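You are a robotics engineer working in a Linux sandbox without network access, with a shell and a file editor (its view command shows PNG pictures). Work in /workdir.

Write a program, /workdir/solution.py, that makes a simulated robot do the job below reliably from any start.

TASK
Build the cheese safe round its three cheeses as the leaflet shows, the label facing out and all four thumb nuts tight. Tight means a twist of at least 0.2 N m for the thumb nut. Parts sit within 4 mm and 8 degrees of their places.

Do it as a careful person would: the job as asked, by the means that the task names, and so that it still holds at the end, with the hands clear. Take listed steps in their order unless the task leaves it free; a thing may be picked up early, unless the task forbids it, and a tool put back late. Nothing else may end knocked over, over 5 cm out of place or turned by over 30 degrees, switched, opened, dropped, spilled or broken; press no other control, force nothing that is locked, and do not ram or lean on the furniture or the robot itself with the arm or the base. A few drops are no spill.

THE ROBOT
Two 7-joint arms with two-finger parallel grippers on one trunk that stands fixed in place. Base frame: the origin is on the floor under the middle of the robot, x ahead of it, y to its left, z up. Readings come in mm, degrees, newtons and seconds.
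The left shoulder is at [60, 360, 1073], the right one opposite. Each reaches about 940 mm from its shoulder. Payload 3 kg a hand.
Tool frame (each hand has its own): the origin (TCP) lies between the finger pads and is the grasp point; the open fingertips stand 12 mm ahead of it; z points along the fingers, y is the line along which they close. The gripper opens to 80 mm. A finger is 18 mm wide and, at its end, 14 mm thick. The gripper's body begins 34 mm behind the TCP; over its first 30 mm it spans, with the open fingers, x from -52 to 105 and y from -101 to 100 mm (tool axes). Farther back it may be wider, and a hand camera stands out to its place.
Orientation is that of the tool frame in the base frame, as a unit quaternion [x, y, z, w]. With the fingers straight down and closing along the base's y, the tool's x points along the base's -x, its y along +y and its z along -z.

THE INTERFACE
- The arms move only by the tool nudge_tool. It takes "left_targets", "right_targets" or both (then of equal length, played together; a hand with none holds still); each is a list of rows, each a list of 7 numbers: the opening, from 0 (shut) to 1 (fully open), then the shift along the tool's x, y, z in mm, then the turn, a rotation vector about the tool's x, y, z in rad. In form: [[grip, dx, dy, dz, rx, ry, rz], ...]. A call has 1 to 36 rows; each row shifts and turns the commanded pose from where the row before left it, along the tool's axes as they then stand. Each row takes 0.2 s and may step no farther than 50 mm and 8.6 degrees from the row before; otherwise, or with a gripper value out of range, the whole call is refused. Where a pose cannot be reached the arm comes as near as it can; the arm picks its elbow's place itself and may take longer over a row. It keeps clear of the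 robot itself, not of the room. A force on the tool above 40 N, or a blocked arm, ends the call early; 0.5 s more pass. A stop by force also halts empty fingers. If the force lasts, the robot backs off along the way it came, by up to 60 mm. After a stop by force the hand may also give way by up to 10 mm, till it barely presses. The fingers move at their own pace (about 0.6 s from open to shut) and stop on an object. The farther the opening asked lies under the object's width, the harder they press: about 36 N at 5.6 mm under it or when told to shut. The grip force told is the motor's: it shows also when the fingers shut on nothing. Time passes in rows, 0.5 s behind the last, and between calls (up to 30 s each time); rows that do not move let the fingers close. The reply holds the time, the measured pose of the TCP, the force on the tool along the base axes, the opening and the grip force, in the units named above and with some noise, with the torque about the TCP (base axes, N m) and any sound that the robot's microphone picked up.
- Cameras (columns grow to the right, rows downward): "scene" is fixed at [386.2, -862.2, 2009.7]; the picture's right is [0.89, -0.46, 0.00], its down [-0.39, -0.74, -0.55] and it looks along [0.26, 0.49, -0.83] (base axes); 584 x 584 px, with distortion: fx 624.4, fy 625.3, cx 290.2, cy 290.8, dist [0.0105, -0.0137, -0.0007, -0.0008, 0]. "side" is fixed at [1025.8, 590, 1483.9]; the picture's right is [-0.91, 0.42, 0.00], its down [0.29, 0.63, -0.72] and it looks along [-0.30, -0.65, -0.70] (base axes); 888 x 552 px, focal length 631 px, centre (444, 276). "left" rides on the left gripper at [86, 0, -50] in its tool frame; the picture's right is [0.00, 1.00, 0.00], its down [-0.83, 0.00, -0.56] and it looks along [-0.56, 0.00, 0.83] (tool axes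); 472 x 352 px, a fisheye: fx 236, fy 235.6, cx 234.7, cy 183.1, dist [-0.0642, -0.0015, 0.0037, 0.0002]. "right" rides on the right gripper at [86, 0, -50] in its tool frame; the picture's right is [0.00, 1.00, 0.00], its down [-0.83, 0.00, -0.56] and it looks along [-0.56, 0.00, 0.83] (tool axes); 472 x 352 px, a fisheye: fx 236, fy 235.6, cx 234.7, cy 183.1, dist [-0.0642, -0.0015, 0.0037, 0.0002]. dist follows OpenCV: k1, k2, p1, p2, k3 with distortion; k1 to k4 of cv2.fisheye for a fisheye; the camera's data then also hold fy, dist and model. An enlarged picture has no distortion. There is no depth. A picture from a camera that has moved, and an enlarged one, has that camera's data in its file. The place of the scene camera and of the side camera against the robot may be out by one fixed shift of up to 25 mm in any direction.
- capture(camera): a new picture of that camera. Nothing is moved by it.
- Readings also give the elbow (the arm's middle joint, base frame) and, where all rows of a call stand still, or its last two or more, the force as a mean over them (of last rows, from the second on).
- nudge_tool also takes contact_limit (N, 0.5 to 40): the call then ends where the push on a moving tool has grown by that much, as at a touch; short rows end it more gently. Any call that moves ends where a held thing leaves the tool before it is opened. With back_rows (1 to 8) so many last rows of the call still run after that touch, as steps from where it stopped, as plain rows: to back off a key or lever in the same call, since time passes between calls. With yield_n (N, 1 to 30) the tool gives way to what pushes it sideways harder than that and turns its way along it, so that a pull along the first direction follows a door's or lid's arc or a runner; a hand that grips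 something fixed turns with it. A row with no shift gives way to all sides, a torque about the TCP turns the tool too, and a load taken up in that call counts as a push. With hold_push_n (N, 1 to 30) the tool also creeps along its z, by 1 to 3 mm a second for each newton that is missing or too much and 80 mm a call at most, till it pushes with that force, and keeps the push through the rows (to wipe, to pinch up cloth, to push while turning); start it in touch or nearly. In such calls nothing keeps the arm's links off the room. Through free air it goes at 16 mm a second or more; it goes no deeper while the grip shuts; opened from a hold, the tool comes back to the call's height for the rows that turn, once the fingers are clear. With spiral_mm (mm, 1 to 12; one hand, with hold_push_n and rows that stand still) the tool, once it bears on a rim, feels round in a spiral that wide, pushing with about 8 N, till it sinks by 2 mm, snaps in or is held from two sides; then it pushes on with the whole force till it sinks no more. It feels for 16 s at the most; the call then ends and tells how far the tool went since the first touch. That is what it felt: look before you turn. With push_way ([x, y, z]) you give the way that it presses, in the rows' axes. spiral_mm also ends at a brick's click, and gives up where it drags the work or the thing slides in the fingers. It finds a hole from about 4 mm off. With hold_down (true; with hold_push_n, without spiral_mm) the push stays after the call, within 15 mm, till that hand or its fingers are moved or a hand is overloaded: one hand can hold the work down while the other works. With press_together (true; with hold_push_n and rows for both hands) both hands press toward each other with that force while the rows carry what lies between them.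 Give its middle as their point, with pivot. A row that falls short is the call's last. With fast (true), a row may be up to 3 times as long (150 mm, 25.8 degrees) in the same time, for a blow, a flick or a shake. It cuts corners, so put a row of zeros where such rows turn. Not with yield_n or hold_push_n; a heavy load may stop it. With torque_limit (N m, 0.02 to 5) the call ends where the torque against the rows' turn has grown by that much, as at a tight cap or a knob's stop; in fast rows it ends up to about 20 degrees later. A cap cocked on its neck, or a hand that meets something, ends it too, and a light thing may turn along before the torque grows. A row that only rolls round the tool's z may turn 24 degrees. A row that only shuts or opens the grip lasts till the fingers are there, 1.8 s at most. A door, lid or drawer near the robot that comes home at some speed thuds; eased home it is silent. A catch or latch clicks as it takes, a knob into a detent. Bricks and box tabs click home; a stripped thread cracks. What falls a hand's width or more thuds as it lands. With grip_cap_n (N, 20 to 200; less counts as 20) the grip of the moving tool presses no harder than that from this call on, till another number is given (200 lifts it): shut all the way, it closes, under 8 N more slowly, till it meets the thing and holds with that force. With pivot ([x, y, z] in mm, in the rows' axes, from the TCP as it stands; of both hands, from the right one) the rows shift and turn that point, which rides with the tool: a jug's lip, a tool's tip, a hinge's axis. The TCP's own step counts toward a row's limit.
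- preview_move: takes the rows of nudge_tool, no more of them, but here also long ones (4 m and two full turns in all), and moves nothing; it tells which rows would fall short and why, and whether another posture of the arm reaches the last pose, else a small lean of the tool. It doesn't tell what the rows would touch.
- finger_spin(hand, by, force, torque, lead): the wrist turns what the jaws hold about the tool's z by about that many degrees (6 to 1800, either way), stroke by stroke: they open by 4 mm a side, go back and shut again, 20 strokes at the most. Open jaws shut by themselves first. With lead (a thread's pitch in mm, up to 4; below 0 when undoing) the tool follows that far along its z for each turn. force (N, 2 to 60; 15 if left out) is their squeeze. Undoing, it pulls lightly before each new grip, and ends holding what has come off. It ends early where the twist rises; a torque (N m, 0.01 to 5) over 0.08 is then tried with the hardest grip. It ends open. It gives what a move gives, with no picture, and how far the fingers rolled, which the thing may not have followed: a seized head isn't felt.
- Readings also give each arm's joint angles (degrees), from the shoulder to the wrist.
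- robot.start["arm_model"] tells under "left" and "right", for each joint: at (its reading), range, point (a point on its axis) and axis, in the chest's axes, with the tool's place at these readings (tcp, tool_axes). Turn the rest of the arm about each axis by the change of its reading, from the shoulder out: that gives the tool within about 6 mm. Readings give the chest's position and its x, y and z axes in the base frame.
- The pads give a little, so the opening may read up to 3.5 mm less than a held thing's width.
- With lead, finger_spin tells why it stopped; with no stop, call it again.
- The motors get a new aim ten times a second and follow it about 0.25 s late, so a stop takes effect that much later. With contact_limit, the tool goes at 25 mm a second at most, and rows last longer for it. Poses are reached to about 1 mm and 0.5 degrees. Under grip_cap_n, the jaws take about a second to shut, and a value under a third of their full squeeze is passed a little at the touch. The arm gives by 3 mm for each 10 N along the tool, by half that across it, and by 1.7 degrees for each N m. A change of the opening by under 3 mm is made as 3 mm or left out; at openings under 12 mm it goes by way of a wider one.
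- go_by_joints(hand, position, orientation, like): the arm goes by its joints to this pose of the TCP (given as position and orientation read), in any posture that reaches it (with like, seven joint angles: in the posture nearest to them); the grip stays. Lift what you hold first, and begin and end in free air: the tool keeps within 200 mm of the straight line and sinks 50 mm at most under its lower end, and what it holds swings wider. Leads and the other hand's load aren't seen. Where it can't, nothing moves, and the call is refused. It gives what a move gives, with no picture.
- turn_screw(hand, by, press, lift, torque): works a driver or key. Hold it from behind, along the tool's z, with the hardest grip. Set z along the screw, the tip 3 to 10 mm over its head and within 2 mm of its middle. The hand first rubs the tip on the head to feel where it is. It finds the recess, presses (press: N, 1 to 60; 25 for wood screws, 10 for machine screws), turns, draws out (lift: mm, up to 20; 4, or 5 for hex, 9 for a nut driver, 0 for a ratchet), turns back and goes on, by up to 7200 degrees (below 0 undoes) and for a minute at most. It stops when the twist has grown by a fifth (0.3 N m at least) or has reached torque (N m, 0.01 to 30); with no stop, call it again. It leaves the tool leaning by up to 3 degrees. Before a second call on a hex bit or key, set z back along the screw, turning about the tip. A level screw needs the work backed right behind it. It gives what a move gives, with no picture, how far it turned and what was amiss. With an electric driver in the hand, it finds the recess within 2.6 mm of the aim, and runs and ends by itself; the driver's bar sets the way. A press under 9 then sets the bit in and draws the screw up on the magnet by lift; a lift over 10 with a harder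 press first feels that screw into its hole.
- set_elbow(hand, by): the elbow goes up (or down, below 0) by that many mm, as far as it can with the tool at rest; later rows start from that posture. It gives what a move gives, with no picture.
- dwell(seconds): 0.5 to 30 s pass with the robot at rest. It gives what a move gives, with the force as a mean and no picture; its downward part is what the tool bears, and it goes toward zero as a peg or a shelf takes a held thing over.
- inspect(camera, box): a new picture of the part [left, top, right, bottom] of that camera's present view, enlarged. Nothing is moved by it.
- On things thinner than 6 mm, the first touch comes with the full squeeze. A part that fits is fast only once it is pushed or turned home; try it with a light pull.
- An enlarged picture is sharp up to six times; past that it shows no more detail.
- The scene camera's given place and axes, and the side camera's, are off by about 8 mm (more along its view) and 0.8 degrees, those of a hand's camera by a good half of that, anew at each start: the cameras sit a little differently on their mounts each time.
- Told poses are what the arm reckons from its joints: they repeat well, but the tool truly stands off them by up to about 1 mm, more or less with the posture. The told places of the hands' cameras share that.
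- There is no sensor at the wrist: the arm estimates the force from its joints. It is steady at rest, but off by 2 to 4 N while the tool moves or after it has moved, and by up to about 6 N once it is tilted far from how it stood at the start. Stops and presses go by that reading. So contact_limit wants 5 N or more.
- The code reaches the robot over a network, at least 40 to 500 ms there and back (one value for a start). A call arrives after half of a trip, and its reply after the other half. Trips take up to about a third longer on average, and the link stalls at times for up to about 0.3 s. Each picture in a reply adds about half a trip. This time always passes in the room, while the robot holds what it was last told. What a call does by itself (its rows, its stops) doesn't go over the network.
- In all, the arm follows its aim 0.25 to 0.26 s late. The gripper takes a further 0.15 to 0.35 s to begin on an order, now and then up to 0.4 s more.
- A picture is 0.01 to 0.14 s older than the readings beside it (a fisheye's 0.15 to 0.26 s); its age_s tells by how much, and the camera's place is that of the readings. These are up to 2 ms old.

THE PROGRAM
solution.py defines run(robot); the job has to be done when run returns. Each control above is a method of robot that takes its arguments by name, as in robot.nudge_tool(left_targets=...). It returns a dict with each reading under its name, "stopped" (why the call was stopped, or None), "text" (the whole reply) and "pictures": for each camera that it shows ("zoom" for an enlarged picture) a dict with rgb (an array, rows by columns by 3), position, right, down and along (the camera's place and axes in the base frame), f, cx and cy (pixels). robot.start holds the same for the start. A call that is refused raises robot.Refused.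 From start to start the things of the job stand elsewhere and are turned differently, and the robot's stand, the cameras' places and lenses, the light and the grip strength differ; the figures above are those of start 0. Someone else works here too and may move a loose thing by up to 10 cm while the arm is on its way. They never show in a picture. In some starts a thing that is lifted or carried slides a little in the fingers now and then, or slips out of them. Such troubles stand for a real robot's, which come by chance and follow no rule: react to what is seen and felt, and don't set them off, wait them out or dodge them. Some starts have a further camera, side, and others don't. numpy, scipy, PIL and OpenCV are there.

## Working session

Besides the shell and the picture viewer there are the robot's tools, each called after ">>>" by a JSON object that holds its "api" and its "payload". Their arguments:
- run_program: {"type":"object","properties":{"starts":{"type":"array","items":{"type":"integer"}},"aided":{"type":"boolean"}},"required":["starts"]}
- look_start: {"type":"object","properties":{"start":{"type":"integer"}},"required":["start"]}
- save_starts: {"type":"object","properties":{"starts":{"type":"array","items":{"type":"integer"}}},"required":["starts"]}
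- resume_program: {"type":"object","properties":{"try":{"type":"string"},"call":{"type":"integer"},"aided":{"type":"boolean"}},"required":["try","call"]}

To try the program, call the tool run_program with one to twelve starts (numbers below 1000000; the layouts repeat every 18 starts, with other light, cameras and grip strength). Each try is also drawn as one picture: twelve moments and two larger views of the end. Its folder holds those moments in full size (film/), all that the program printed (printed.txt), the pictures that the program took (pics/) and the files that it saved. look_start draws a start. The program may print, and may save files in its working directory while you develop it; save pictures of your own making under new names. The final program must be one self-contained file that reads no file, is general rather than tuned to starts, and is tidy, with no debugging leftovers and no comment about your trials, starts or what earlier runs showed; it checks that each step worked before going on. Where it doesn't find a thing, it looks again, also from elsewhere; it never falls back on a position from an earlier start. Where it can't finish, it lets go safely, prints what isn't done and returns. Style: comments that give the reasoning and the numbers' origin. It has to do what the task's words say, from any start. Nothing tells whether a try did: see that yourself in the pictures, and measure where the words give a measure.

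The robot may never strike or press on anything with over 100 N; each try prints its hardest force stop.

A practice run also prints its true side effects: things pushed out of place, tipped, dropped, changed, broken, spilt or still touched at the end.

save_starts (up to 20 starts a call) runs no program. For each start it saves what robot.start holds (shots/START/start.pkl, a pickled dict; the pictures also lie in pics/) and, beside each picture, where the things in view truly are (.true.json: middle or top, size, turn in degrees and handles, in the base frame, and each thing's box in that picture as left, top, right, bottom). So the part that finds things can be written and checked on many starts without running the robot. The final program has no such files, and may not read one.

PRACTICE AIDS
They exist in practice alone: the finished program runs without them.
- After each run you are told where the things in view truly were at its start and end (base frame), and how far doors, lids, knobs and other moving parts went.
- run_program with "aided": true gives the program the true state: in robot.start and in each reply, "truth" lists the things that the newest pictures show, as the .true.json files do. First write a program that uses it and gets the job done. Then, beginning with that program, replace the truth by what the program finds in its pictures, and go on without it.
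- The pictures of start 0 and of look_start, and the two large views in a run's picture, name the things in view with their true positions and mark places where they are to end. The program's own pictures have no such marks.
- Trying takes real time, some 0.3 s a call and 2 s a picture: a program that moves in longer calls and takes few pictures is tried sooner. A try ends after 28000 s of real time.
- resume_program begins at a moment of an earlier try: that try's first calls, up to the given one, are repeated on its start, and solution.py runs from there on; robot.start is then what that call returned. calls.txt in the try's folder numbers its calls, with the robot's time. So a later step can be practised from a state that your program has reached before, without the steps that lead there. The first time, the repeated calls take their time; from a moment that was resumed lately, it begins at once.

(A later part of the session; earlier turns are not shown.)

```bash
cd /workdir/dev; cat vision.py
```

```text
# ----------------------------------------------------------------------------
# Pictures, and fitting the parts' edges to them
# ----------------------------------------------------------------------------

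def nominal_mount():
    """The hand camera's frame (right, down, along) in the tool frame."""
    c, s = np.cos(np.radians(34.2)), np.sin(np.radians(34.2))
    return frame((86, 0, -50), np.array([[0, 1, 0], [-c, 0, -s], [-s, 0, c]]).T)


def spread(x, y, z, rx, ry, rz):
    """Standard deviations of a step, given in mm and degrees."""
    return np.r_[x, y, z, np.radians([rx, ry, rz])]


# How far a pose may be from the guess. A standing thing is free in its plane;
# a held one can sink and swing between the pads (tool axes).
STANDING = spread(10, 10, 0.3, 0.1, 0.1, 10)
STANDING_ROUND = spread(10, 10, 0.3, 0.1, 0.1, 0.01)
LYING = spread(10, 10, 10, 3, 3, 3)
GRIPPED = spread(0.4, 0.5, 4, 0.4, 5, 0.4)
SWUNG = spread(0.1, 0.5, 0.1, 0.4, 5, 0.4)
SEATED = spread(3, 3, 3, 1, 1, 3)
GRIPPED_ROUND = spread(2, 0.7, 3, 0.5, 3, 0.01)
HELD_OUT = spread(10, 1.5, 6, 0.7, 5, 0.7)      # a panel in the other hand, in its own axes
UNBOUND = spread(20, 20, 10, 2, 2, 10)
MOUNT_ERROR = spread(5, 5, 5, 0.6, 0.6, 0.6)        # as the robot's description gives it
ARM_ERROR = spread(0.3, 0.3, 0.3, 0.06, 0.06, 0.06)  # told against true pose, view by view


def told_pose(picture):
    return frame(picture["position"], np.column_stack([picture["right"], picture["down"], picture["along"]]))


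class Camera:
    def __init__(self, hand, picture, tool):
        self.hand = hand
        self.lens = {key: value for key, value in picture.items() if key != "rgb"}
        self.told_mount = inverse(tool) @ told_pose(picture)
        self.mount = nominal_mount()    # the true one, once calibrated
        self.table_tone = None      # the table's colour in it, as a white balance


def to_pixels(lens, points):
    """Project points that are given in the camera's frame."""
    x, y, z = points.T
    if lens.get("model") == "fisheye":
        radius = np.maximum(np.hypot(x, y), 1e-9)
        angle = np.minimum(np.arctan2(radius, z), 1.6)
        scale = angle * np.polyval(np.r_[np.array(lens["dist"])[::-1], 1.0], angle ** 2) / radius
    else:
        scale = 1 / np.maximum(z, 1e-3)
    return np.column_stack([lens["cx"] + lens["f"] * scale * x,
                            lens["cy"] + lens.get("fy", lens["f"]) * scale * y])


def blocked(eye, points, boxes):
    """Which lines of sight from the eye to the points pass through one of the boxes?"""
    if not len(boxes) or not len(points):
        return np.zeros(len(points), bool)
    rays = points - eye
    rays = np.where(np.abs(rays) < 1e-9, 1e-9, rays)[:, None]
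    a, b = (boxes[:, 0] - eye) / rays, (boxes[:, 1] - eye) / rays
    enter, leave = np.minimum(a, b).max(2), np.maximum(a, b).min(2)
    return ((enter < leave) & (enter < 1) & (leave > 0)).any(1)


def grown(boxes, by):
    return boxes + np.array([[-by], [by]])


class View:
    """One picture of a hand camera. The arm creeps by half a millimetre after
    a move, so the tool's pose is taken from the picture's own data."""

    def __init__(self, picture, camera, opening):
        self.lens = {key: value for key, value in picture.items() if key != "rgb"}
        self.rgb = cv2.GaussianBlur(picture["rgb"].astype(np.float32), (0, 0), 0.7)
        self.camera, self.tool = camera, told_pose(picture) @ inverse(camera.told_mount)
        self.error = np.eye(4)      # how far the tool truly stood off its told pose
        boxes = hand_boxes(opening)
        self.fingers = grown(np.r_[boxes[:1], boxes[6:]], 1.0)

    def eye(self):
        return self.tool @ self.error @ self.camera.mount

    def seen_pose(self, part):
        """The part's pose in the camera's frame."""
        if part.hand == self.camera.hand:
            return inverse(self.camera.mount) @ part.pose
        return inverse(self.eye()) @ part.pose

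    def shows(self, points):
        """Which points (camera frame) lie in the picture and clear of the hand?"""
        pixels = to_pixels(self.lens, points)
        height, width = self.rgb.shape[:2]
        good = (points[:, 2] > 5) & (pixels > 3).all(1) & (pixels < (width - 4, height - 4)).all(1)
        # The lens gives a round picture, 60 degrees to each side.
        good &= points[:, 2] > np.cos(np.radians(57)) * np.linalg.norm(points, axis=1)
        mount = self.camera.mount
        good[good] = ~blocked(mount[:3, 3], apply(mount, points[good]), self.fingers)
        return good

    def usable(self, pixels):
        """Which pixels show the room rather than the hand or the lens's black corners?"""
        mask = np.zeros(self.rgb.shape[:2], np.uint8)
        mask[3:-3, 3:-3] = 1
        if self.lens.get("model") == "fisheye":
            rows, columns = np.indices(mask.shape)
            mask &= np.hypot(columns - self.lens["cx"], rows - self.lens["cy"]) < 0.93 * self.lens["f"]
        for low, high in self.fingers:
            seen = apply(inverse(self.camera.mount), lattice(low, high, 12))
            outline = to_pixels(self.lens, seen[seen[:, 2] > 8]).astype(np.int32)
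            cv2.fillConvexPoly(mask, cv2.convexHull(outline), 0)
        pixels = pixels.astype(np.float32)
        return cv2.remap(mask, pixels[..., 0], pixels[..., 1], cv2.INTER_NEAREST)

    def colours(self, pixels):
        pixels = np.asarray(pixels, np.float32)
        return cv2.remap(self.rgb, pixels[..., 0], pixels[..., 1], cv2.INTER_LINEAR,
                         borderMode=cv2.BORDER_REPLICATE)


def step_jacobian(points, gradients):
    """How gradient . point changes with a small step of the points' frame."""
    return np.hstack([gradients, np.cross(points, gradients)])


class Trace:
    """The edge points of one part that one view can show, and how strong an
    edge the picture has at each distance across them."""

    def __init__(self, view, part, others, reach):
        self.view, self.part = view, part
        pose = view.seen_pose(part)
        eye = inverse(pose)[:3, 3]
        points, directions = part.shape.seen_from(eye)
        keep = view.shows(apply(pose, points))
        keep[keep] = ~blocked(eye, points[keep], grown(part.shape.boxes, -0.35))
        for other in others:
            if other is not part and keep.any():
                into = inverse(view.seen_pose(other))
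                keep[keep] = ~blocked(into[:3, 3], apply(into @ pose, points[keep]), other.shape.bulk)
        rays = points - eye
        keep &= np.linalg.norm(np.cross(rays, directions), axis=1) > 0.2 * np.linalg.norm(rays, axis=1)
        self.points, directions = points[keep], directions[keep]
        self.count = len(self.points)
        if not self.count:
            return
        seen = apply(pose, self.points)
        self.pixels = to_pixels(view.lens, seen)
        tangents = to_pixels(view.lens, apply(pose, self.points + 0.1 * directions)) - self.pixels
        tangents /= np.linalg.norm(tangents, axis=1)[:, None]
        self.normals = tangents[:, ::-1] * (1, -1)
        self.scale = view.lens["f"] / np.linalg.norm(seen, axis=1)      # pixels per mm
        width = int(min(reach * np.median(self.scale), 90)) + 3
        self.pitch = 0.5 if width < 25 else 1.0
        offsets = np.arange(-width, width + 0.1, self.pitch)
        across = self.pixels[:, None] + offsets[None, :, None] * self.normals[:, None]
        profile = sum(view.colours(across + k * tangents[:, None]) for k in (-1.5, 0, 1.5)) / 3
        # Contrast per pixel against the brightness there, so that shade and exposure don't count.
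        change = np.linalg.norm(profile[:, 2:] - profile[:, :-2], axis=2) / (2 * self.pitch)
        self.strength = change / (np.linalg.norm(profile[:, 1:-1], axis=2) + 30)
        self.offsets = offsets[1:-1]

    def pick_edges(self, reach):
        """Take the likeliest edge within about `reach` mm of each point."""
        s, rows = self.strength, np.arange(self.count)
        peak = np.zeros_like(s)
        peak[:, 1:-1] = (s[:, 1:-1] >= s[:, 2:]) & (s[:, 1:-1] > s[:, :-2])
        self.window = np.maximum(reach * self.scale, 1.5)
        nearness = np.exp(-(self.offsets / self.window[:, None]) ** 2)
        best = np.argmax(peak * np.sqrt(s) * nearness, 1).clip(1, s.shape[1] - 2)
        before, at, after = s[rows, best - 1], s[rows, best], s[rows, best + 1]
        offset = self.offsets[best] + 0.5 * self.pitch * (before - after) / np.minimum(before - 2 * at + after, -1e-9)
        self.weight = peak[rows, best] * np.clip((at - 0.008) / 0.03, 0, 1)
        self.found = self.pixels + offset.clip(-99, 99)[:, None] * self.normals

    def linearise(self):
        """Misfit in pixels, and its change with steps of the part, the mount and the tool."""
        view, part = self.view, self.part
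        pose = view.seen_pose(part)
        seen = apply(pose, self.points)
        pixels = to_pixels(view.lens, seen)
        gradients = np.column_stack([((to_pixels(view.lens, seen + 0.01 * axis) - pixels) * self.normals).sum(1)
                                     for axis in np.eye(3)]) / 0.01
        mount = view.camera.mount
        in_tool = step_jacobian(apply(mount, seen), gradients @ mount[:3, :3].T)
        if part.hand == view.camera.hand:
            by_part, by_tool = in_tool, 0 * in_tool
        else:
            by_part, by_tool = step_jacobian(self.points, gradients @ pose[:3, :3]), -in_tool
        misfit = ((pixels - self.found) * self.normals).sum(1)
        return misfit, by_part, -step_jacobian(seen, gradients), by_tool


def stepped(part, pose, step):
    """Steps of a held part are taken in the tool's axes, those of others in their own."""
    return from_step(step) @ pose if part.hand else pose @ from_step(step)


def solve(traces, priors, calibrate=False):
    """Robust least squares over the parts' poses, each view's arm error and,
    on request, the cameras' mounts. priors: {part: (guess, spread)}."""
    views = list(dict.fromkeys(t.view for t in traces))
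    cameras = list(dict.fromkeys(v.camera for v in views)) if calibrate else []
    from_several_places = any(gap(view.tool, views[0].tool)[0] > 3 for view in views)
    unknowns = list(priors) + (views if from_several_places else []) + cameras
    slot = {u: slice(6 * i, 6 * i + 6) for i, u in enumerate(unknowns)}
    for _ in range(4):
        normal, right = np.zeros((6 * len(unknowns),) * 2), np.zeros(6 * len(unknowns))
        for unknown, s in slot.items():
            if unknown in priors:
                guess, sigma = priors[unknown]
                off = unknown.pose @ inverse(guess) if unknown.hand else inverse(guess) @ unknown.pose
            elif unknown in views:
                off, sigma = unknown.error, ARM_ERROR
            else:
                off, sigma = inverse(nominal_mount()) @ unknown.mount, MOUNT_ERROR
            normal[s, s] += np.diag(sigma ** -2)
            right[s] -= to_step(off) / sigma ** 2
        for trace in traces:
            misfit, *jacobians = trace.linearise()
            # Neighbouring points share their errors, so each counts as rather uncertain.
            noise = np.hypot(0.5, 0.4 * trace.scale)
            weight = trace.weight / (noise ** 2 * (1 + (2.5 * misfit / trace.window) ** 2) ** 2)
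            blocks = [(slot[u], j) for u, j in zip((trace.part, trace.view.camera, trace.view), jacobians) if u in slot]
            for s, j in blocks:
                right[s] -= j.T @ (weight * misfit)
                for t, k in blocks:
                    normal[s, t] += j.T @ (weight[:, None] * k)
        step = np.linalg.solve(normal, right)
        for unknown, s in slot.items():
            if unknown in priors:
                unknown.pose = stepped(unknown, unknown.pose, step[s])
            elif unknown in views:
                unknown.error = unknown.error @ from_step(step[s])
            else:
                unknown.mount = unknown.mount @ from_step(step[s])


def traces_of(views, parts, others, reach):
    traces = [Trace(view, part, others, 2 * reach) for view in views for part in parts]
    traces = [t for t in traces if t.count >= 8]
    for trace in traces:
        trace.pick_edges(reach)
    return traces


def snap(part, views, others, sigma, reach):
    """Try a grid of steps in the part's three freest directions and take the
    one that lays most of its edges on edges of the pictures."""
    traces = traces_of(views, [part], others, reach)
    if not traces:
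        return
    by_part = [t.linearise()[1] for t in traces]
    motion = np.sqrt(np.mean(np.vstack([j / t.scale[:, None] for j, t in zip(by_part, traces)]) ** 2, 0))
    free = np.argsort(-motion * sigma)[:3]
    limit = np.minimum(0.7 * reach / np.maximum(motion[free], 1e-9), 2.5 * sigma[free])
    counts = np.clip(np.ceil(9 * limit * motion[free] / (0.7 * reach)), 0, 9).astype(int)
    grid = np.stack(np.meshgrid(*[np.linspace(-m, m, 2 * n + 1) for m, n in zip(limit, counts)]), -1).reshape(-1, 3)
    score, total = np.zeros(len(grid)), 0
    for trace, jacobian in zip(traces, by_part):
        some = slice(None, None, 1 + trace.count // 250)
        blur = max(1, int(0.1 * reach * np.median(trace.scale) / trace.pitch))
        strength = trace.strength[some] / (trace.strength[some] + 0.04)
        strength = cv2.blur(cv2.dilate(strength, np.ones((1, 2 * (blur // 2) + 1))), (2 * blur + 1, 1))
        index = (grid @ jacobian[some][:, free].T - trace.offsets[0]) / trace.pitch
        index = np.rint(index).astype(int).clip(0, strength.shape[1] - 1)
        score += strength[np.arange(len(strength)), index].sum(1)
        total += len(strength)
    step = np.zeros(6)
    step[free] = grid[np.argmax(score / total - 0.01 * ((grid / limit) ** 2).sum(1))]
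    part.pose = stepped(part, part.pose, step)


def support(traces, part):
    """The share of the part's visible edge points that lie on an edge of the pictures."""
    hits = [t.weight * (np.abs(t.linearise()[0]) < np.maximum(0.5 * t.scale, 0.7)) for t in traces if t.part is part]
    return float(np.mean(np.concatenate(hits))) if hits else 0.0


def fit(views, freedoms, others=(), reach=6.0, widths=(1.5, 0.8, 0.6)):
    """Fit parts ({part: spread}) that lie within `reach` mm of their poses. Returns each part's support."""
    others = list(dict.fromkeys([*others, *freedoms]))
    priors = {part: (part.pose, sigma) for part, sigma in freedoms.items()}
    for part, sigma in freedoms.items():
        for width in (reach, reach / 3):
            if width >= 2:
                snap(part, views, others, sigma, width)
    for width in widths:
        traces = traces_of(views, freedoms, others, width)
        solve(traces, priors)
    return {part: support(traces, part) for part in freedoms}


def fit_held(view, part, sigma, others):
    """Fit a part in the fingers. It may have sunk and swung since the last look, so several
    guesses are tried; the one that it hasn't moved wins a close call. Returns the support."""
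    last, best, most = part.pose, part.pose, 0.0
    for swing in (0, -2, 2, -4, 4, -6, 6, -9, 9):
        for sink in np.arange(0, 2 * sigma[2], 3.5):
            part.pose = shift(z=sink) @ turn("y", swing) @ last
            found = fit([view], {part: sigma}, others, reach=0, widths=(2.5, 1.2, 0.6))[part]
            if found > most + 0.02:
                best, most = part.pose, found
        if most > 0.93:
            break
    part.pose = best
    return most
```

```bash
cd /workdir/dev; cat finder.py arms.py
```

```text
# ----------------------------------------------------------------------------
# Finding parts whose places are not known
# ----------------------------------------------------------------------------

# Tone and its spread for each material, measured against the table's tone in
# the same camera, which cancels that camera's colour cast and brightness.
COLOURS = {
    "table": ((0.0, 0.0, 0.0), (0.07, 0.07, 0.9)),
    "wood": ((0.35, -0.19, -0.03), (0.07, 0.1, 0.4)),
    "pale wood": ((0.27, -0.07, 0.36), (0.08, 0.09, 0.4)),
    "cream": ((0.14, 0.11, 0.47), (0.08, 0.08, 0.35)),
    "blue": ((-0.15, 0.31, 0.0), (0.13, 0.15, 0.5)),
    "brass": ((0.32, -0.85, 0.0), (0.2, 0.4, 0.9)),
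    "white": ((0.12, 0.19, 0.62), (0.09, 0.1, 0.3)),
    "grey": ((0.11, 0.21, -0.05), (0.07, 0.08, 0.3)),
    "orange": ((0.45, -0.36, 0.26), (0.09, 0.11, 0.3)),
    "dark": ((0.11, 0.24, -0.6), (0.08, 0.1, 0.35)),
}


def tone(rgb):
    """Red against green, blue against green, and green, as logarithms."""
    red, green, blue = np.moveaxis(np.log(rgb + 4), -1, 0)
    return np.stack([red - green, blue - green, green], -1)


def learn_table_tone(view):
    """The table's tone is the commonest one where the table lies in the picture."""
    seen = apply(inverse(view.eye()), lattice((*TABLE_AREA[0], TABLE), (*TABLE_AREA[1], TABLE), 12))
    tones = tone(view.colours(to_pixels(view.lens, seen[view.shows(seen)])[None])[0])
    alike = np.linalg.norm(tones[:, None, :2] - tones[None, ::10, :2], axis=2) < 0.04
    view.camera.table_tone = np.median(tones[alike[:, alike.sum(0).argmax()]], 0)


def likeness(view, rgb, colour):
    middle, width = COLOURS[colour]
    # In a bright picture the colour's red may lie beyond what the sensor can show.
    red, blue, green = view.camera.table_tone + middle
    expected = tone(np.minimum(np.exp(green + np.array([red, 0, blue])) - 4, 245))
    return np.exp(-0.5 * (((tone(rgb) - expected) / width) ** 2).sum(-1))


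def colour_share(views, points, colour, others=()):
    """How much the points show this colour, over the views in which nothing hides them; None if none does."""
    values = []
    for view in views:
        eye = view.eye()
        seen = apply(inverse(eye), points)
        keep = view.shows(seen)
        for other in others:
            into = inverse(eye @ view.seen_pose(other))
            keep &= ~blocked(apply(into, eye[:3, 3]), apply(into, points), other.shape.bulk)
        if keep.any():
            values.append(likeness(view, view.colours(to_pixels(view.lens, seen[keep])[None])[0], colour))
    return float(np.concatenate(values).mean()) if values else None


class Overhead:
    """All views laid onto one level plane. What lies in that plane agrees
    between them; what lies above or below it smears."""

    def __init__(self, views, height, low, high, pitch, colour):
        xs, ys = np.arange(low[0], high[0], pitch), np.arange(low[1], high[1], pitch)
        self.grid = np.stack(np.meshgrid(xs, ys, height, indexing="ij"), -1)[:, :, 0]
        size = self.grid.shape[:2]
        total, self.colour, self.edges = np.full(size, 1e-9), np.zeros(size), np.zeros((8, *size))
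        for view in views:
            seen = apply(inverse(view.eye()), self.grid.reshape(-1, 3))
            pixels = to_pixels(view.lens, seen).reshape(*size, 2)
            distance = np.linalg.norm(seen, axis=1).reshape(size)
            # Near and steep views count most.
            weight = view.usable(pixels) * (seen[:, 2].reshape(size) > 5) * (view.eye()[2, 3] - height) / distance ** 4
            weight *= view.lens["f"] * 1e6
            if weight.max() <= 0:
                continue
            rgb = view.colours(pixels)
            shades = cv2.GaussianBlur(np.log(rgb + 15), (0, 0), 0.7)
            by_x, by_y = np.gradient(shades, axis=(0, 1))
            for k, angle in enumerate(np.arange(8) * np.pi / 8):
                across = np.linalg.norm(by_x * np.cos(angle) + by_y * np.sin(angle), axis=2)
                along = np.linalg.norm(by_y * np.cos(angle) - by_x * np.sin(angle), axis=2)
                strength = np.maximum(across - along, 0)
                self.edges[k] += weight * cv2.dilate(strength / (strength + 0.06), np.ones((2, 2)))
            self.colour += weight * np.sqrt(likeness(view, rgb, colour))
            total += weight
        self.colour, self.edges = (self.colour / total) ** 2, self.edges / total


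def top_face(shape, attitude):
    """Height, inner points, rim points and rim headings of the face that a part shows from above."""
    height = shape.top + attitude[2, 3]
    if not len(shape.boxes):
        headings = np.arange(24) * np.pi / 12
        rim = shape.high[0] * np.column_stack([np.cos(headings), np.sin(headings)])
        return height, np.vstack([0.7 * rim, 0.35 * rim[::2]]), rim, headings
    points, directions = apply(attitude, shape.points), shape.directions @ attitude[:3, :3].T
    inner = apply(attitude, skin_of(grown(shape.boxes, -2.0), 4.0))
    if tilt_of(attitude) > 1:
        height = points[:, 2].max()
    inner = inner[np.abs(inner[:, 2] + 2 - height) < 0.5, :2]
    inner = inner[np.linalg.norm(inner, axis=1) >= shape.bore]
    level = np.flatnonzero((np.abs(points[:, 2] - height) < 0.5) & (np.abs(directions[:, 2]) < 0.1))
    level = level[::1 + len(level) // 120]
    headings = np.arctan2(directions[level, 1], directions[level, 0]) + np.pi / 2
    return height, inner[np.linspace(0, len(inner) - 1, 41).astype(int)], points[level, :2], headings


def candidates(views, shape, low, high, count, attitude=np.eye(4)):
    """Likely poses within an area, best first: the part's colour inside its top
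    face, edges along that face's rim, and other colours round it and in its bore."""
    height, inner, rim, headings = top_face(shape, attitude)
    half = np.abs(rim).max(0)
    radius, pitch = np.linalg.norm(half), 3.0 if half.min() > 30 else 2.0
    ring = along_edges(rectangle(*(half + 7), 0), half.sum() / 8)[0][:, :2]
    border = int((radius + 12) / pitch) + 1
    plane = Overhead(views, TABLE + height, np.subtract(low, border * pitch), np.add(high, border * pitch),
                     pitch, shape.colour)
    width = plane.colour.shape[1]
    colour, edges = plane.colour.ravel(), plane.edges.reshape(8, -1)
    core = 2 * int(half.min() / pitch) + 1
    cells = np.argwhere(cv2.blur(plane.colour, (core, core))[border:-border, border:-border] > 0.15) + border
    cells = cells @ (width, 1)
    yaws = np.arange(0, shape.period, min(np.degrees(2 * pitch / radius), 10)) if len(shape.boxes) else [0.0]
    hollow = 1 - colour[cells] if shape.bore and tilt_of(attitude) < 1 else 1.0

    def at(points, yaw, among):
        return among[:, None] + np.rint(points @ turn("z", yaw)[:2, :2].T / pitch).astype(int) @ (width, 1)

    scores = np.zeros((len(yaws), len(cells)))
    for row, yaw in zip(scores, yaws):
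        filled = hollow * colour[at(inner, yaw, cells)].mean(1) * (1 - 0.8 * colour[at(ring, yaw, cells)].mean(1))
        best = np.argsort(-filled)[:1500]
        bins = np.rint((headings + np.radians(yaw)) * 8 / np.pi).astype(int) % 8
        row[best] = filled[best] * edges[bins, at(rim, yaw, cells[best])].mean(1) ** 2
    poses, places = [], plane.grid.reshape(-1, 3)[cells, :2]
    while len(poses) < count and scores.size and scores.max() > 0.003:
        row, column = np.unravel_index(scores.argmax(), scores.shape)
        pose = placed(*places[column], TABLE, yaws[row])
        poses.append(pose @ attitude)
        scores[:, (np.abs((places - places[column]) @ pose[:2, :2]) < 0.8 * half + 8).all(1)] = 0
    return poses


def nearest_turn(pose, yaw, period):
    """The same placing of a part that repeats every `period` degrees, turned as near to `yaw` as it can be."""
    return pose @ turn("z", period * round(wrap(yaw - yaw_of(pose)) / period))


def sighting(view, part):
    """The edges of a board in the view of a camera that may sit far off its told place."""
    best, best_support = None, 0.72
    # A camera that sits higher or lower sees the board smaller or larger.
    for lift in (0, -6, 6, -12, 12, -18, 18):
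        for pose in candidates([view], part.shape, part.place[:2] - 50, part.place[:2] + 50, 1, shift(z=lift)):
            seen = Part(part.kind, nearest_turn(pose, yaw_of(part.pose), 180))
            found = fit([view], {seen: UNBOUND}, reach=6, widths=(3, 2, 1.2, 0.8, 0.6))[seen]
            if found > best_support:
                best, best_support = traces_of([view], [seen], [], 0.6)[0], found
                best.part = part
        if best_support > 0.86:
            break
    return best


def calibrate(traces):
    """Find how the cameras sit on the hands from sightings of the base and the
    roof. Returns the sightings that agree with each other."""
    traces = list(traces)
    while traces:
        priors = {t.part: (t.part.pose, STANDING) for t in traces}
        for window in (300, 30, 3):
            for trace in traces:
                trace.window = window
            solve(traces, priors, calibrate=True)
        worst = max(traces, key=lambda t: np.linalg.norm(t.view.error[:3, 3]))
        if np.linalg.norm(worst.view.error[:3, 3]) < 1.0:    # the arm itself errs by up to 1 mm
            break
        traces.remove(worst)
    return traces


# ----------------------------------------------------------------------------
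# The arms
# ----------------------------------------------------------------------------

class Mishap(Exception):
    """Something did not go as planned; the step looks again and starts over."""


def tool_pose(x, y, z, yaw, tilt=0.0, lean=0.0):
    """Fingers down with the camera's side heading to `yaw`, then tilted about
    the tool's y and leaned about its x. These six numbers are a 'stance'."""
    return placed(x, y, z, yaw) @ turn("x", 180) @ turn("y", tilt) @ turn("x", lean)


class Arm:
    def __init__(self, name, start):
        self.name, self.side = name, 1 if name == "left" else -1
        self.shoulder = np.array([60.0, 360.0 * self.side, 1073.0])
        self.rest = tool_pose(480, 420 * self.side, 1060, 180)
        self.held = self.grip = None
        self.opening = 80.0         # as asked; `width` is as measured
        self.read(start)
        self.camera = Camera(name, start["pictures"][name], self.pose)

    def read(self, reply, rows=None):
        """`aim` is the commanded pose, from which the next rows count. The tool sticks and slips
        about it by 0.4 mm at random, so after rows that ran through, a reading corrects it only in part."""
        axes = Rotation.from_quat(reply[self.name + "_orientation"]).as_matrix()
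        self.pose = frame(reply[self.name + "_position"], axes)
        self.width = reply[self.name + "_gripper_width"]
        self.squeeze = reply[self.name + "_grip_force"]
        self.force = np.array(reply[self.name + "_contact_force"])
        if rows is None:
            self.aim = self.pose
        else:
            for row in rows:
                self.aim = self.aim @ from_step(np.array(row[1:]))
            self.aim = between(self.aim, self.pose, 0.25 if np.abs(self.force).max() < 4 else 0.0)

    def pinches(self, grip):
        """Is something of the grip's width between the fingers? The pads give by up to 3.5 mm."""
        return grip.width - 4.5 < self.width < grip.width + 2.5 and self.squeeze > 2

    def easy_yaw(self, place):
        """The middle of the 310 degrees that the wrist can turn through there."""
        x, y = np.asarray(place)[:2] - self.shoulder[:2]
        return 180 + np.degrees(np.arctan2(y, x)) - 45 * self.side

    def twist(self, pose):
        return wrap(yaw_of(pose) - self.easy_yaw(pose[:3, 3]))

    def stance(self, pose):
        _, pitch, roll = Rotation.from_matrix(pose[:3, :3]).as_euler("ZYX", degrees=True)
        return np.r_[pose[:3, 3], self.easy_yaw(pose[:3, 3]) + self.twist(pose), -pitch, wrap(roll - 180)]

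    def spare_reach(self, places, fingers=-UP):
        """From the arm model: the wrist's middle lies 207 mm behind the TCP and
        88 mm aside, and stays within 719 mm of the shoulder."""
        wrist = places - 207 * fingers - self.shoulder
        return 719 - np.hypot(wrist @ fingers, np.linalg.norm(np.cross(wrist, fingers), axis=-1) - 88)

    def reaches(self, pose, spare=8.0):
        return self.spare_reach(pose[:3, 3], pose[:3, 2]) >= spare and abs(self.twist(pose)) < 145

    def route(self, poses, step, degrees):
        """Poses from here through the given ones, no more than a step apart."""
        route, stance = [self.aim], self.stance(self.aim)
        for pose in poses:
            way = self.stance(pose) - stance
            count = int(np.ceil(max(np.linalg.norm(way[:3]) / step, np.linalg.norm(way[3:]) / degrees, 1e-6)))
            route += [tool_pose(*(stance + way * (i + 1) / count)) for i in range(count)]
            stance = stance + way
        return route

    def rows(self, poses, step, degrees=8.0):
        route = self.route(poses, step, degrees)
        return [[self.opening / 80, *map(float, to_step(inverse(a) @ b))] for a, b in zip(route, route[1:])]

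    def still(self, count):
        return [[self.opening / 80] + [0.0] * 6] * count


class Rig:
    """Moves and pictures; keeps the arms' readings up to date."""

    def __init__(self, robot):
        self.robot = robot
        self.left, self.right = self.arms = Arm("left", robot.start), Arm("right", robot.start)

    def play(self, rows, **options):
        """Play {arm: rows} together. Returns why they were stopped, if they were."""
        count = max(map(len, rows.values()))
        for first in range(0, count, 36):
            now = {arm: (own + arm.still(count - len(own)))[first:first + 36] for arm, own in rows.items()}
            reply = self.robot.nudge_tool(**{arm.name + "_targets": own for arm, own in now.items()}, **options)
            for arm, own in now.items():
                arm.read(reply, None if reply["stopped"] else own)
            if reply["stopped"]:
                return reply["stopped"]
        return None

    def move(self, routes, step=45.0, settle=0):
        """Move {arm: poses} through free air; `settle` still rows let the arms come to rest."""
        stopped = self.play({arm: arm.rows(poses, step) + arm.still(settle) for arm, poses in routes.items()})
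        if stopped:
            raise Mishap(stopped)
        for arm, poses in routes.items():
            distance, angle = gap(arm.pose, poses[-1])
            if distance > 6 or angle > 3:
                raise Mishap(f"the {arm.name} arm ended {distance:.0f} mm and {angle:.0f} degrees off its aim")

    def picture(self, arm):
        picture = self.robot.capture(camera=arm.name)["pictures"][arm.name]
        return View(picture, arm.camera, arm.width)

    def enlarged(self, arm, points, margin=6.0):
        """An enlarged picture round these points and `margin` mm more, or None if they are out of view."""
        lens = arm.camera.lens
        seen = apply(inverse(arm.pose @ arm.camera.mount), points)
        seen = seen[seen[:, 2] > np.cos(np.radians(52)) * np.linalg.norm(seen, axis=1)]
        if not len(seen):
            return None
        pixels = to_pixels(lens, seen)
        border = margin * lens["f"] / np.linalg.norm(seen, axis=1)[:, None]
        low, high = (pixels - border).min(0), (pixels + border).max(0)
        # Six times is the most that shows more detail: a box of 472 / 6 pixels.
        half = np.maximum((high - low) / 2, 39)
        size = np.array([472, 352])
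        box = np.r_[np.maximum((low + high) / 2 - half, 0), np.minimum((low + high) / 2 + half, size)]
        if (box[2:] - box[:2]).min() < 20:
            return None
        picture = self.robot.inspect(camera=arm.name, box=[int(b) for b in box])["pictures"]["zoom"]
        return View(picture, arm.camera, arm.width)
```

```bash
cd /workdir/dev; cat bench.py
```

```text
# ----------------------------------------------------------------------------
# The bench: what stands where, and moving among it
# ----------------------------------------------------------------------------

class Failure(Exception):
    """The job cannot go on."""


def nearest_box(points, boxes, most):
    """The least distance from the points to the boxes, below 0 if one lies inside, `most` at most."""
    points = points[((points > boxes[:, 0].min(0) - most) & (points < boxes[:, 1].max(0) + most)).all(1)]
    outside = np.maximum(boxes[:, 0] - points[:, None], points[:, None] - boxes[:, 1])
    return (np.linalg.norm(np.maximum(outside, 0), axis=2) + np.minimum(outside.max(2), 0)).min(initial=most)


def clearance(tool, opening, cloud, held=None):
    """How near the hand, and what it holds, come to the cloud's points (up to 25 mm)."""
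    least = nearest_box(apply(inverse(tool), cloud), hand_boxes(opening), 25.0)
    if held:
        least = nearest_box(apply(inverse(tool @ held.pose), cloud), held.shape.bulk, least)
    return least


def raised(pose, height):
    return shift(z=height) @ pose


def freedom(part):
    if part.hand:
        return GRIPPED if len(part.shape.boxes) else GRIPPED_ROUND
    return STANDING if len(part.shape.boxes) else STANDING_ROUND


def attitudes(kind):
    """The ways in which a loose part may rest, over a pose on the table."""
    if "panel" in kind:
        return [shift(z=STAND_FLOOR), shift()]
    return [shift(z=SLATE_TOP), shift()] if "cheese" in kind else [shift()]


# Stances (x, y, z, yaw) of the left and right hand for a look round the table.
# They are high above everything, and far enough apart in yaw to tell a shift
# of the camera on its hand from a shift of what it sees.
LOOK_ROUND = [((590, 250, 1080, 180), (610, -260, 1080, 180)),
              ((660, -20, 1020, 180), (740, -330, 1010, 110)),
              ((720, 90, 1010, 90), (680, -480, 1010, 180)),
              ((720, 330, 1010, 110), (760, -330, 1010, 270))]


class Grip:
    """A way to hold a part: the tool's pose in the part's frame, the part's width
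    there, and how far the fingertips go down beside it."""

    def __init__(self, pose, width, depth, hover=45.0, drawback=0.0, settled=None, shut=0.0):
        self.pose, self.width, self.depth, self.hover, self.drawback = pose, width, depth, hover, drawback
        self.opening, self.shut = width + 13, shut
        self.settled = pose if settled is None else settled     # once the pads have lined the part up


class Bench(Rig):
    def __init__(self, robot):
        super().__init__(robot)
        self.parts = []

    def other(self, arm):
        return self.left if arm is self.right else self.right

    def all_of(self, *kinds):
        return [part for part in self.parts if part.kind in kinds]

    def pose_of(self, part):
        return getattr(self, part.hand).pose @ part.pose if part.hand else part.pose

    def in_room(self, arm=None):
        """The parts that stand free, and the one that this arm holds."""
        return [part for part in self.parts if part.hand in (None, arm and arm.name)]

    def cloud(self, without=()):
        return np.vstack([apply(p.pose, p.shape.skin) for p in self.in_room() if p not in without])

    def overlaps(self, part):
        points = apply(inverse(part.pose), self.cloud([part, *self.all_of("stand")]))
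        return nearest_box(points, part.shape.bulk, 1.0) < -2.5

    # -- looking

    def best_views(self, part, views, count=3):
        """The views that show the part largest."""
        def size(view):
            seen = apply(view.seen_pose(part), part.shape.skin[::5])
            return (view.shows(seen) * view.lens["f"] ** 0.5 / np.linalg.norm(seen, axis=1) ** 2).sum()
        return sorted(views, key=size)[-count:]

    def find(self, kind, views, count=1, area=TABLE_AREA, attitude=np.eye(4)):
        """Up to `count` parts of this kind that aren't known yet; they join the known ones."""
        found = []
        for pose in candidates(views, SHAPES[kind], *area, count + 8, attitude):
            part = Part(kind, pose)
            if len(found) == count or self.overlaps(part):
                continue
            sigma = freedom(part) if tilt_of(attitude) < 1 else LYING
            reach = 14 if "panel" in kind else 6     # a panel's top says little about where it ends
            support = fit(self.best_views(part, views), {part: sigma}, self.in_room(), reach)[part]
            if support > 0.4 and not self.overlaps(part):
                found.append(part)
                self.parts.append(part)
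        return found

    def look(self, arm, parts, spots=None, reach=6.0, freedoms=()):
        """Enlarge each of the parts (or the given spots) and fit their poses.
        Returns the parts that are not there; their poses stay as they were."""
        spots = spots or [apply(self.pose_of(part), part.shape.skin) for part in parts]
        views = [view for view in (self.enlarged(arm, spot, reach + 4) for spot in spots) if view]
        before = {part: part.pose for part in parts}
        for part in parts:
            if not part.hand and tilt_of(part.pose) < 1:
                part.pose = placed(*part.place, yaw_of(part.pose))
        support = fit(views, {part: freedom(part) for part in parts} | dict(freedoms), self.in_room(arm), reach)
        missing = [part for part in parts if support[part] < 0.45]
        for part in missing:
            part.pose = before[part]
        return missing

    # -- moving

    def way(self, arm, goal, cloud):
        """Straight there if that is clear, else up, across and down, no higher than need be."""
        def clear(poses):
            return all(clearance(pose, arm.opening, cloud, arm.held) > 12 for pose in poses)

        if gap(arm.pose, goal)[0] < 15 or clear(arm.route([goal], 12, 8)):
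            return [goal]
        for height in np.arange(max(arm.aim[2, 3], goal[2, 3]), 1150, 15):
            up, over = raised(arm.aim, height - arm.aim[2, 3]), raised(goal, height - goal[2, 3])
            across = arm.route([up, over], 12, 8)[len(arm.route([up], 12, 8)) - 1:]
            if clear(across):
                break
        return [up, over, goal]

    def travel(self, arm, goal, opening=None, make_room=True):
        """Go there over whatever stands between, while the other arm gets out of the way."""
        if opening is not None:
            arm.opening = opening
        goals, other = {arm: goal}, self.other(arm)
        if make_room and not other.held and gap(other.pose, other.rest)[0] > 20:
            goals[other] = other.rest
        cloud = self.cloud()
        self.move({mover: self.way(mover, aim, cloud) for mover, aim in goals.items()}, settle=1)

    def feel(self, arm, goal, limit=7.0):
        """Go slowly to the goal and stop at a touch. Returns how far before the goal that came, 0 if none did."""
        stopped = self.play({arm: arm.rows([goal], 5.0) + arm.still(1)}, contact_limit=limit)
        if stopped and "as much as was asked" not in stopped:
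            raise Mishap(stopped)
        return gap(arm.pose, goal)[0] if stopped else 0.0

    def set_opening(self, arm, opening):
        arm.opening = opening
        self.play({arm: arm.still(1)})

    # -- taking and leaving

    def best_grip(self, arm, part, grips):
        """The grip with most room for the fingers and least turn of the wrist; None if none will do."""
        cloud, best, least = self.cloud([part]), None, np.inf
        for grip in grips:
            tool = part.pose @ grip.pose
            if arm.reaches(tool) and grip.drawback < least:
                room = clearance(tool, grip.opening, cloud)
                cost = grip.drawback + 40 / max(room, 0.1) + abs(arm.twist(tool)) / 90
                if room > 1.5 and cost < least:
                    best, least = grip, cost
        return best

    def approach(self, arm, part, grips):
        """Look at the part from just above it, again if it isn't where it was; then
        bring the open fingers round it. Returns the grip, or None if this arm has none."""
        for _ in range(5):
            grip = self.best_grip(arm, part, grips)
            if grip is None:
                return None
            self.travel(arm, part.pose @ grip.pose @ shift(z=-grip.hover), grip.opening)
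            before = part.pose
            if self.look(arm, [part]):
                self.search(part)
            elif gap(before, part.pose)[0] < 8 and self.best_grip(arm, part, [grip]):
                self.reach_round(arm, part.pose @ grip.pose, grip)
                return grip
        raise Mishap(f"the {part.kind} can't be made out from close by")

    def reach_round(self, arm, goal, grip):
        self.move({arm: [goal @ shift(z=-grip.depth - 5)]})
        if self.feel(arm, goal) > 2.5:
            self.move({arm: [goal @ shift(z=-grip.hover)]})
            raise Mishap("the fingers met something on their way round a part")

    def close_on(self, arm, part, grip):
        """Shut the fingers and check by their opening that the part is between them."""
        self.set_opening(arm, grip.shut)
        if not arm.pinches(grip):
            width = arm.width
            self.set_opening(arm, grip.opening)
            self.move({arm: [arm.pose @ shift(z=-grip.hover)]})
            raise Mishap(f"the fingers stopped at {width:.0f} mm, not on the {part.kind}")
        # The pads line the part up across them; along them it stays where it was.
        off = to_step(inverse(arm.pose) @ part.pose @ grip.pose) * (1, 0, 1, 0, 1, 0)
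        part.pose, part.hand = from_step(off) @ inverse(grip.settled), arm.name
        arm.held, arm.grip = part, grip

    def take(self, arm, part, grips):
        grip = self.approach(arm, part, grips)
        if grip:
            self.close_on(arm, part, grip)
        return grip

    def leave(self, arm):
        """From now on the held part counts as standing where it is."""
        part, arm.held = arm.held, None
        part.pose, part.hand = arm.pose @ part.pose, None

    def let_go(self, arm):
        if arm.held:
            self.leave(arm)
        self.set_opening(arm, arm.grip.opening)
        self.move({arm: [arm.aim @ shift(z=-arm.grip.hover)]}, settle=1)

    def lift(self, arm, height):
        self.move({arm: [raised(arm.aim, height)]}, step=20)

    def tool_for(self, arm, pose, height=0.0):
        """Where the tool has to be for the held part to be this high over a pose."""
        return raised(pose, height) @ inverse(arm.held.pose)

    def put_down(self, arm, pose):
        """Stand the held part on the table."""
        part = arm.held
        self.travel(arm, self.tool_for(arm, pose, 15))
        self.check_hold(arm)
        self.move({arm: [self.tool_for(arm, pose, 6)]})
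        self.feel(arm, self.tool_for(arm, pose, -0.7))
        self.let_go(arm)
        part.pose = pose
        if self.look(arm, [part]):
            self.search(part)

    def check_hold(self, arm, sigma=None):
        """See how the part sits in the fingers now. Returns by how many degrees it has swung."""
        part, before = arm.held, arm.held.pose
        view = self.enlarged(arm, apply(self.pose_of(part), part.shape.skin), 16)
        if fit_held(view, part, freedom(part) if sigma is None else sigma, self.in_room(arm)) < 0.45:
            part.pose = before
            raise Mishap(f"the {part.kind} doesn't sit in the fingers as it did")
        return gap(before, part.pose)[1]

    def free_spot(self, arm):
        """A place on the table for the held part that both arms reach, well clear of other things."""
        spots = lattice((590, -220, TABLE), (760, 80, TABLE), 10)
        hover = spots + UP * (arm.grip.pose[2, 3] + 45)
        spare = np.minimum(self.left.spare_reach(hover), self.right.spare_reach(hover))
        room = cKDTree(self.cloud()[:, :2]).query(spots[:, :2])[0]
        spot = spots[np.argmax(np.where(spare > 15, np.minimum(room, 65) + spare / 100, -1))]
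        return min((placed(*spot, yaw) for yaw in range(0, 360, 15)),
                   key=lambda pose: abs(arm.twist(self.tool_for(arm, pose))))

    # -- things that are not where they were

    def views_round(self, place):
        """Three pictures of a place from high above, by the nearer arm."""
        arm = min(self.arms, key=lambda arm: np.linalg.norm(place - arm.shoulder))
        views = []
        for twist in (-100, 0, 100):
            yaw = arm.easy_yaw(place) + twist
            pose = tool_pose(*place[:2], 1010, yaw) @ shift(50)
            while not arm.reaches(pose, 20):
                pose[:2, 3] += 0.03 * (arm.shoulder - place)[:2]
            self.travel(arm, pose, 80)
            views.append(self.picture(arm))
        return views

    def views_of_table(self):
        views = []
        for stances in LOOK_ROUND:
            cloud = self.cloud()
            for arm in self.arms:
                arm.opening = 80
            self.move({arm: self.way(arm, tool_pose(*stance), cloud) for arm, stance in zip(self.arms, stances)},
                      settle=2)
            views += [self.picture(arm) for arm in self.arms]
        return views

    def search(self, part):
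        """Look round the part's last place, then over the whole table."""
        place, views = part.place.copy(), []
        for more, area in ((lambda: self.views_round(place), (place[:2] - 140, place[:2] + 140)),
                           (self.views_of_table, TABLE_AREA)):
            views += more()
            self.parts.remove(part)
            found = next(filter(None, (self.find(part.kind, views, 1, area, a) for a in attitudes(part.kind))), None)
            if found:
                self.parts.remove(found[0])
                part.pose = nearest_turn(found[0].pose, yaw_of(part.pose), part.shape.period)
            self.parts.append(part)
            if found:
                return
        raise Failure(f"the {part.kind} is not to be found")

    def withdraw(self, arm):
        """Rise gently until the hand and its load are clear of everything."""
        cloud, height = self.cloud(), 0
        while height < 200 and clearance(raised(arm.aim, height), arm.opening, cloud, arm.held) < 12:
            height += 5
        if height:
            self.feel(arm, raised(arm.aim, height), limit=12.0)

    def recover(self):
        """After a mishap: get clear, and look for whatever has left the fingers."""
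        self.play({arm: arm.still(2) for arm in self.arms})
        lost = []
        for arm in self.arms:
            if arm.held and not arm.pinches(arm.grip):
                lost.append(arm.held)
                self.leave(arm)
                lost[-1].pose = placed(*lost[-1].place[:2], TABLE, yaw_of(lost[-1].pose))
            if not arm.held and arm.grip and arm.opening < arm.grip.opening:
                self.set_opening(arm, arm.grip.opening)
            self.withdraw(arm)
        for part in lost:
            self.search(part)
```

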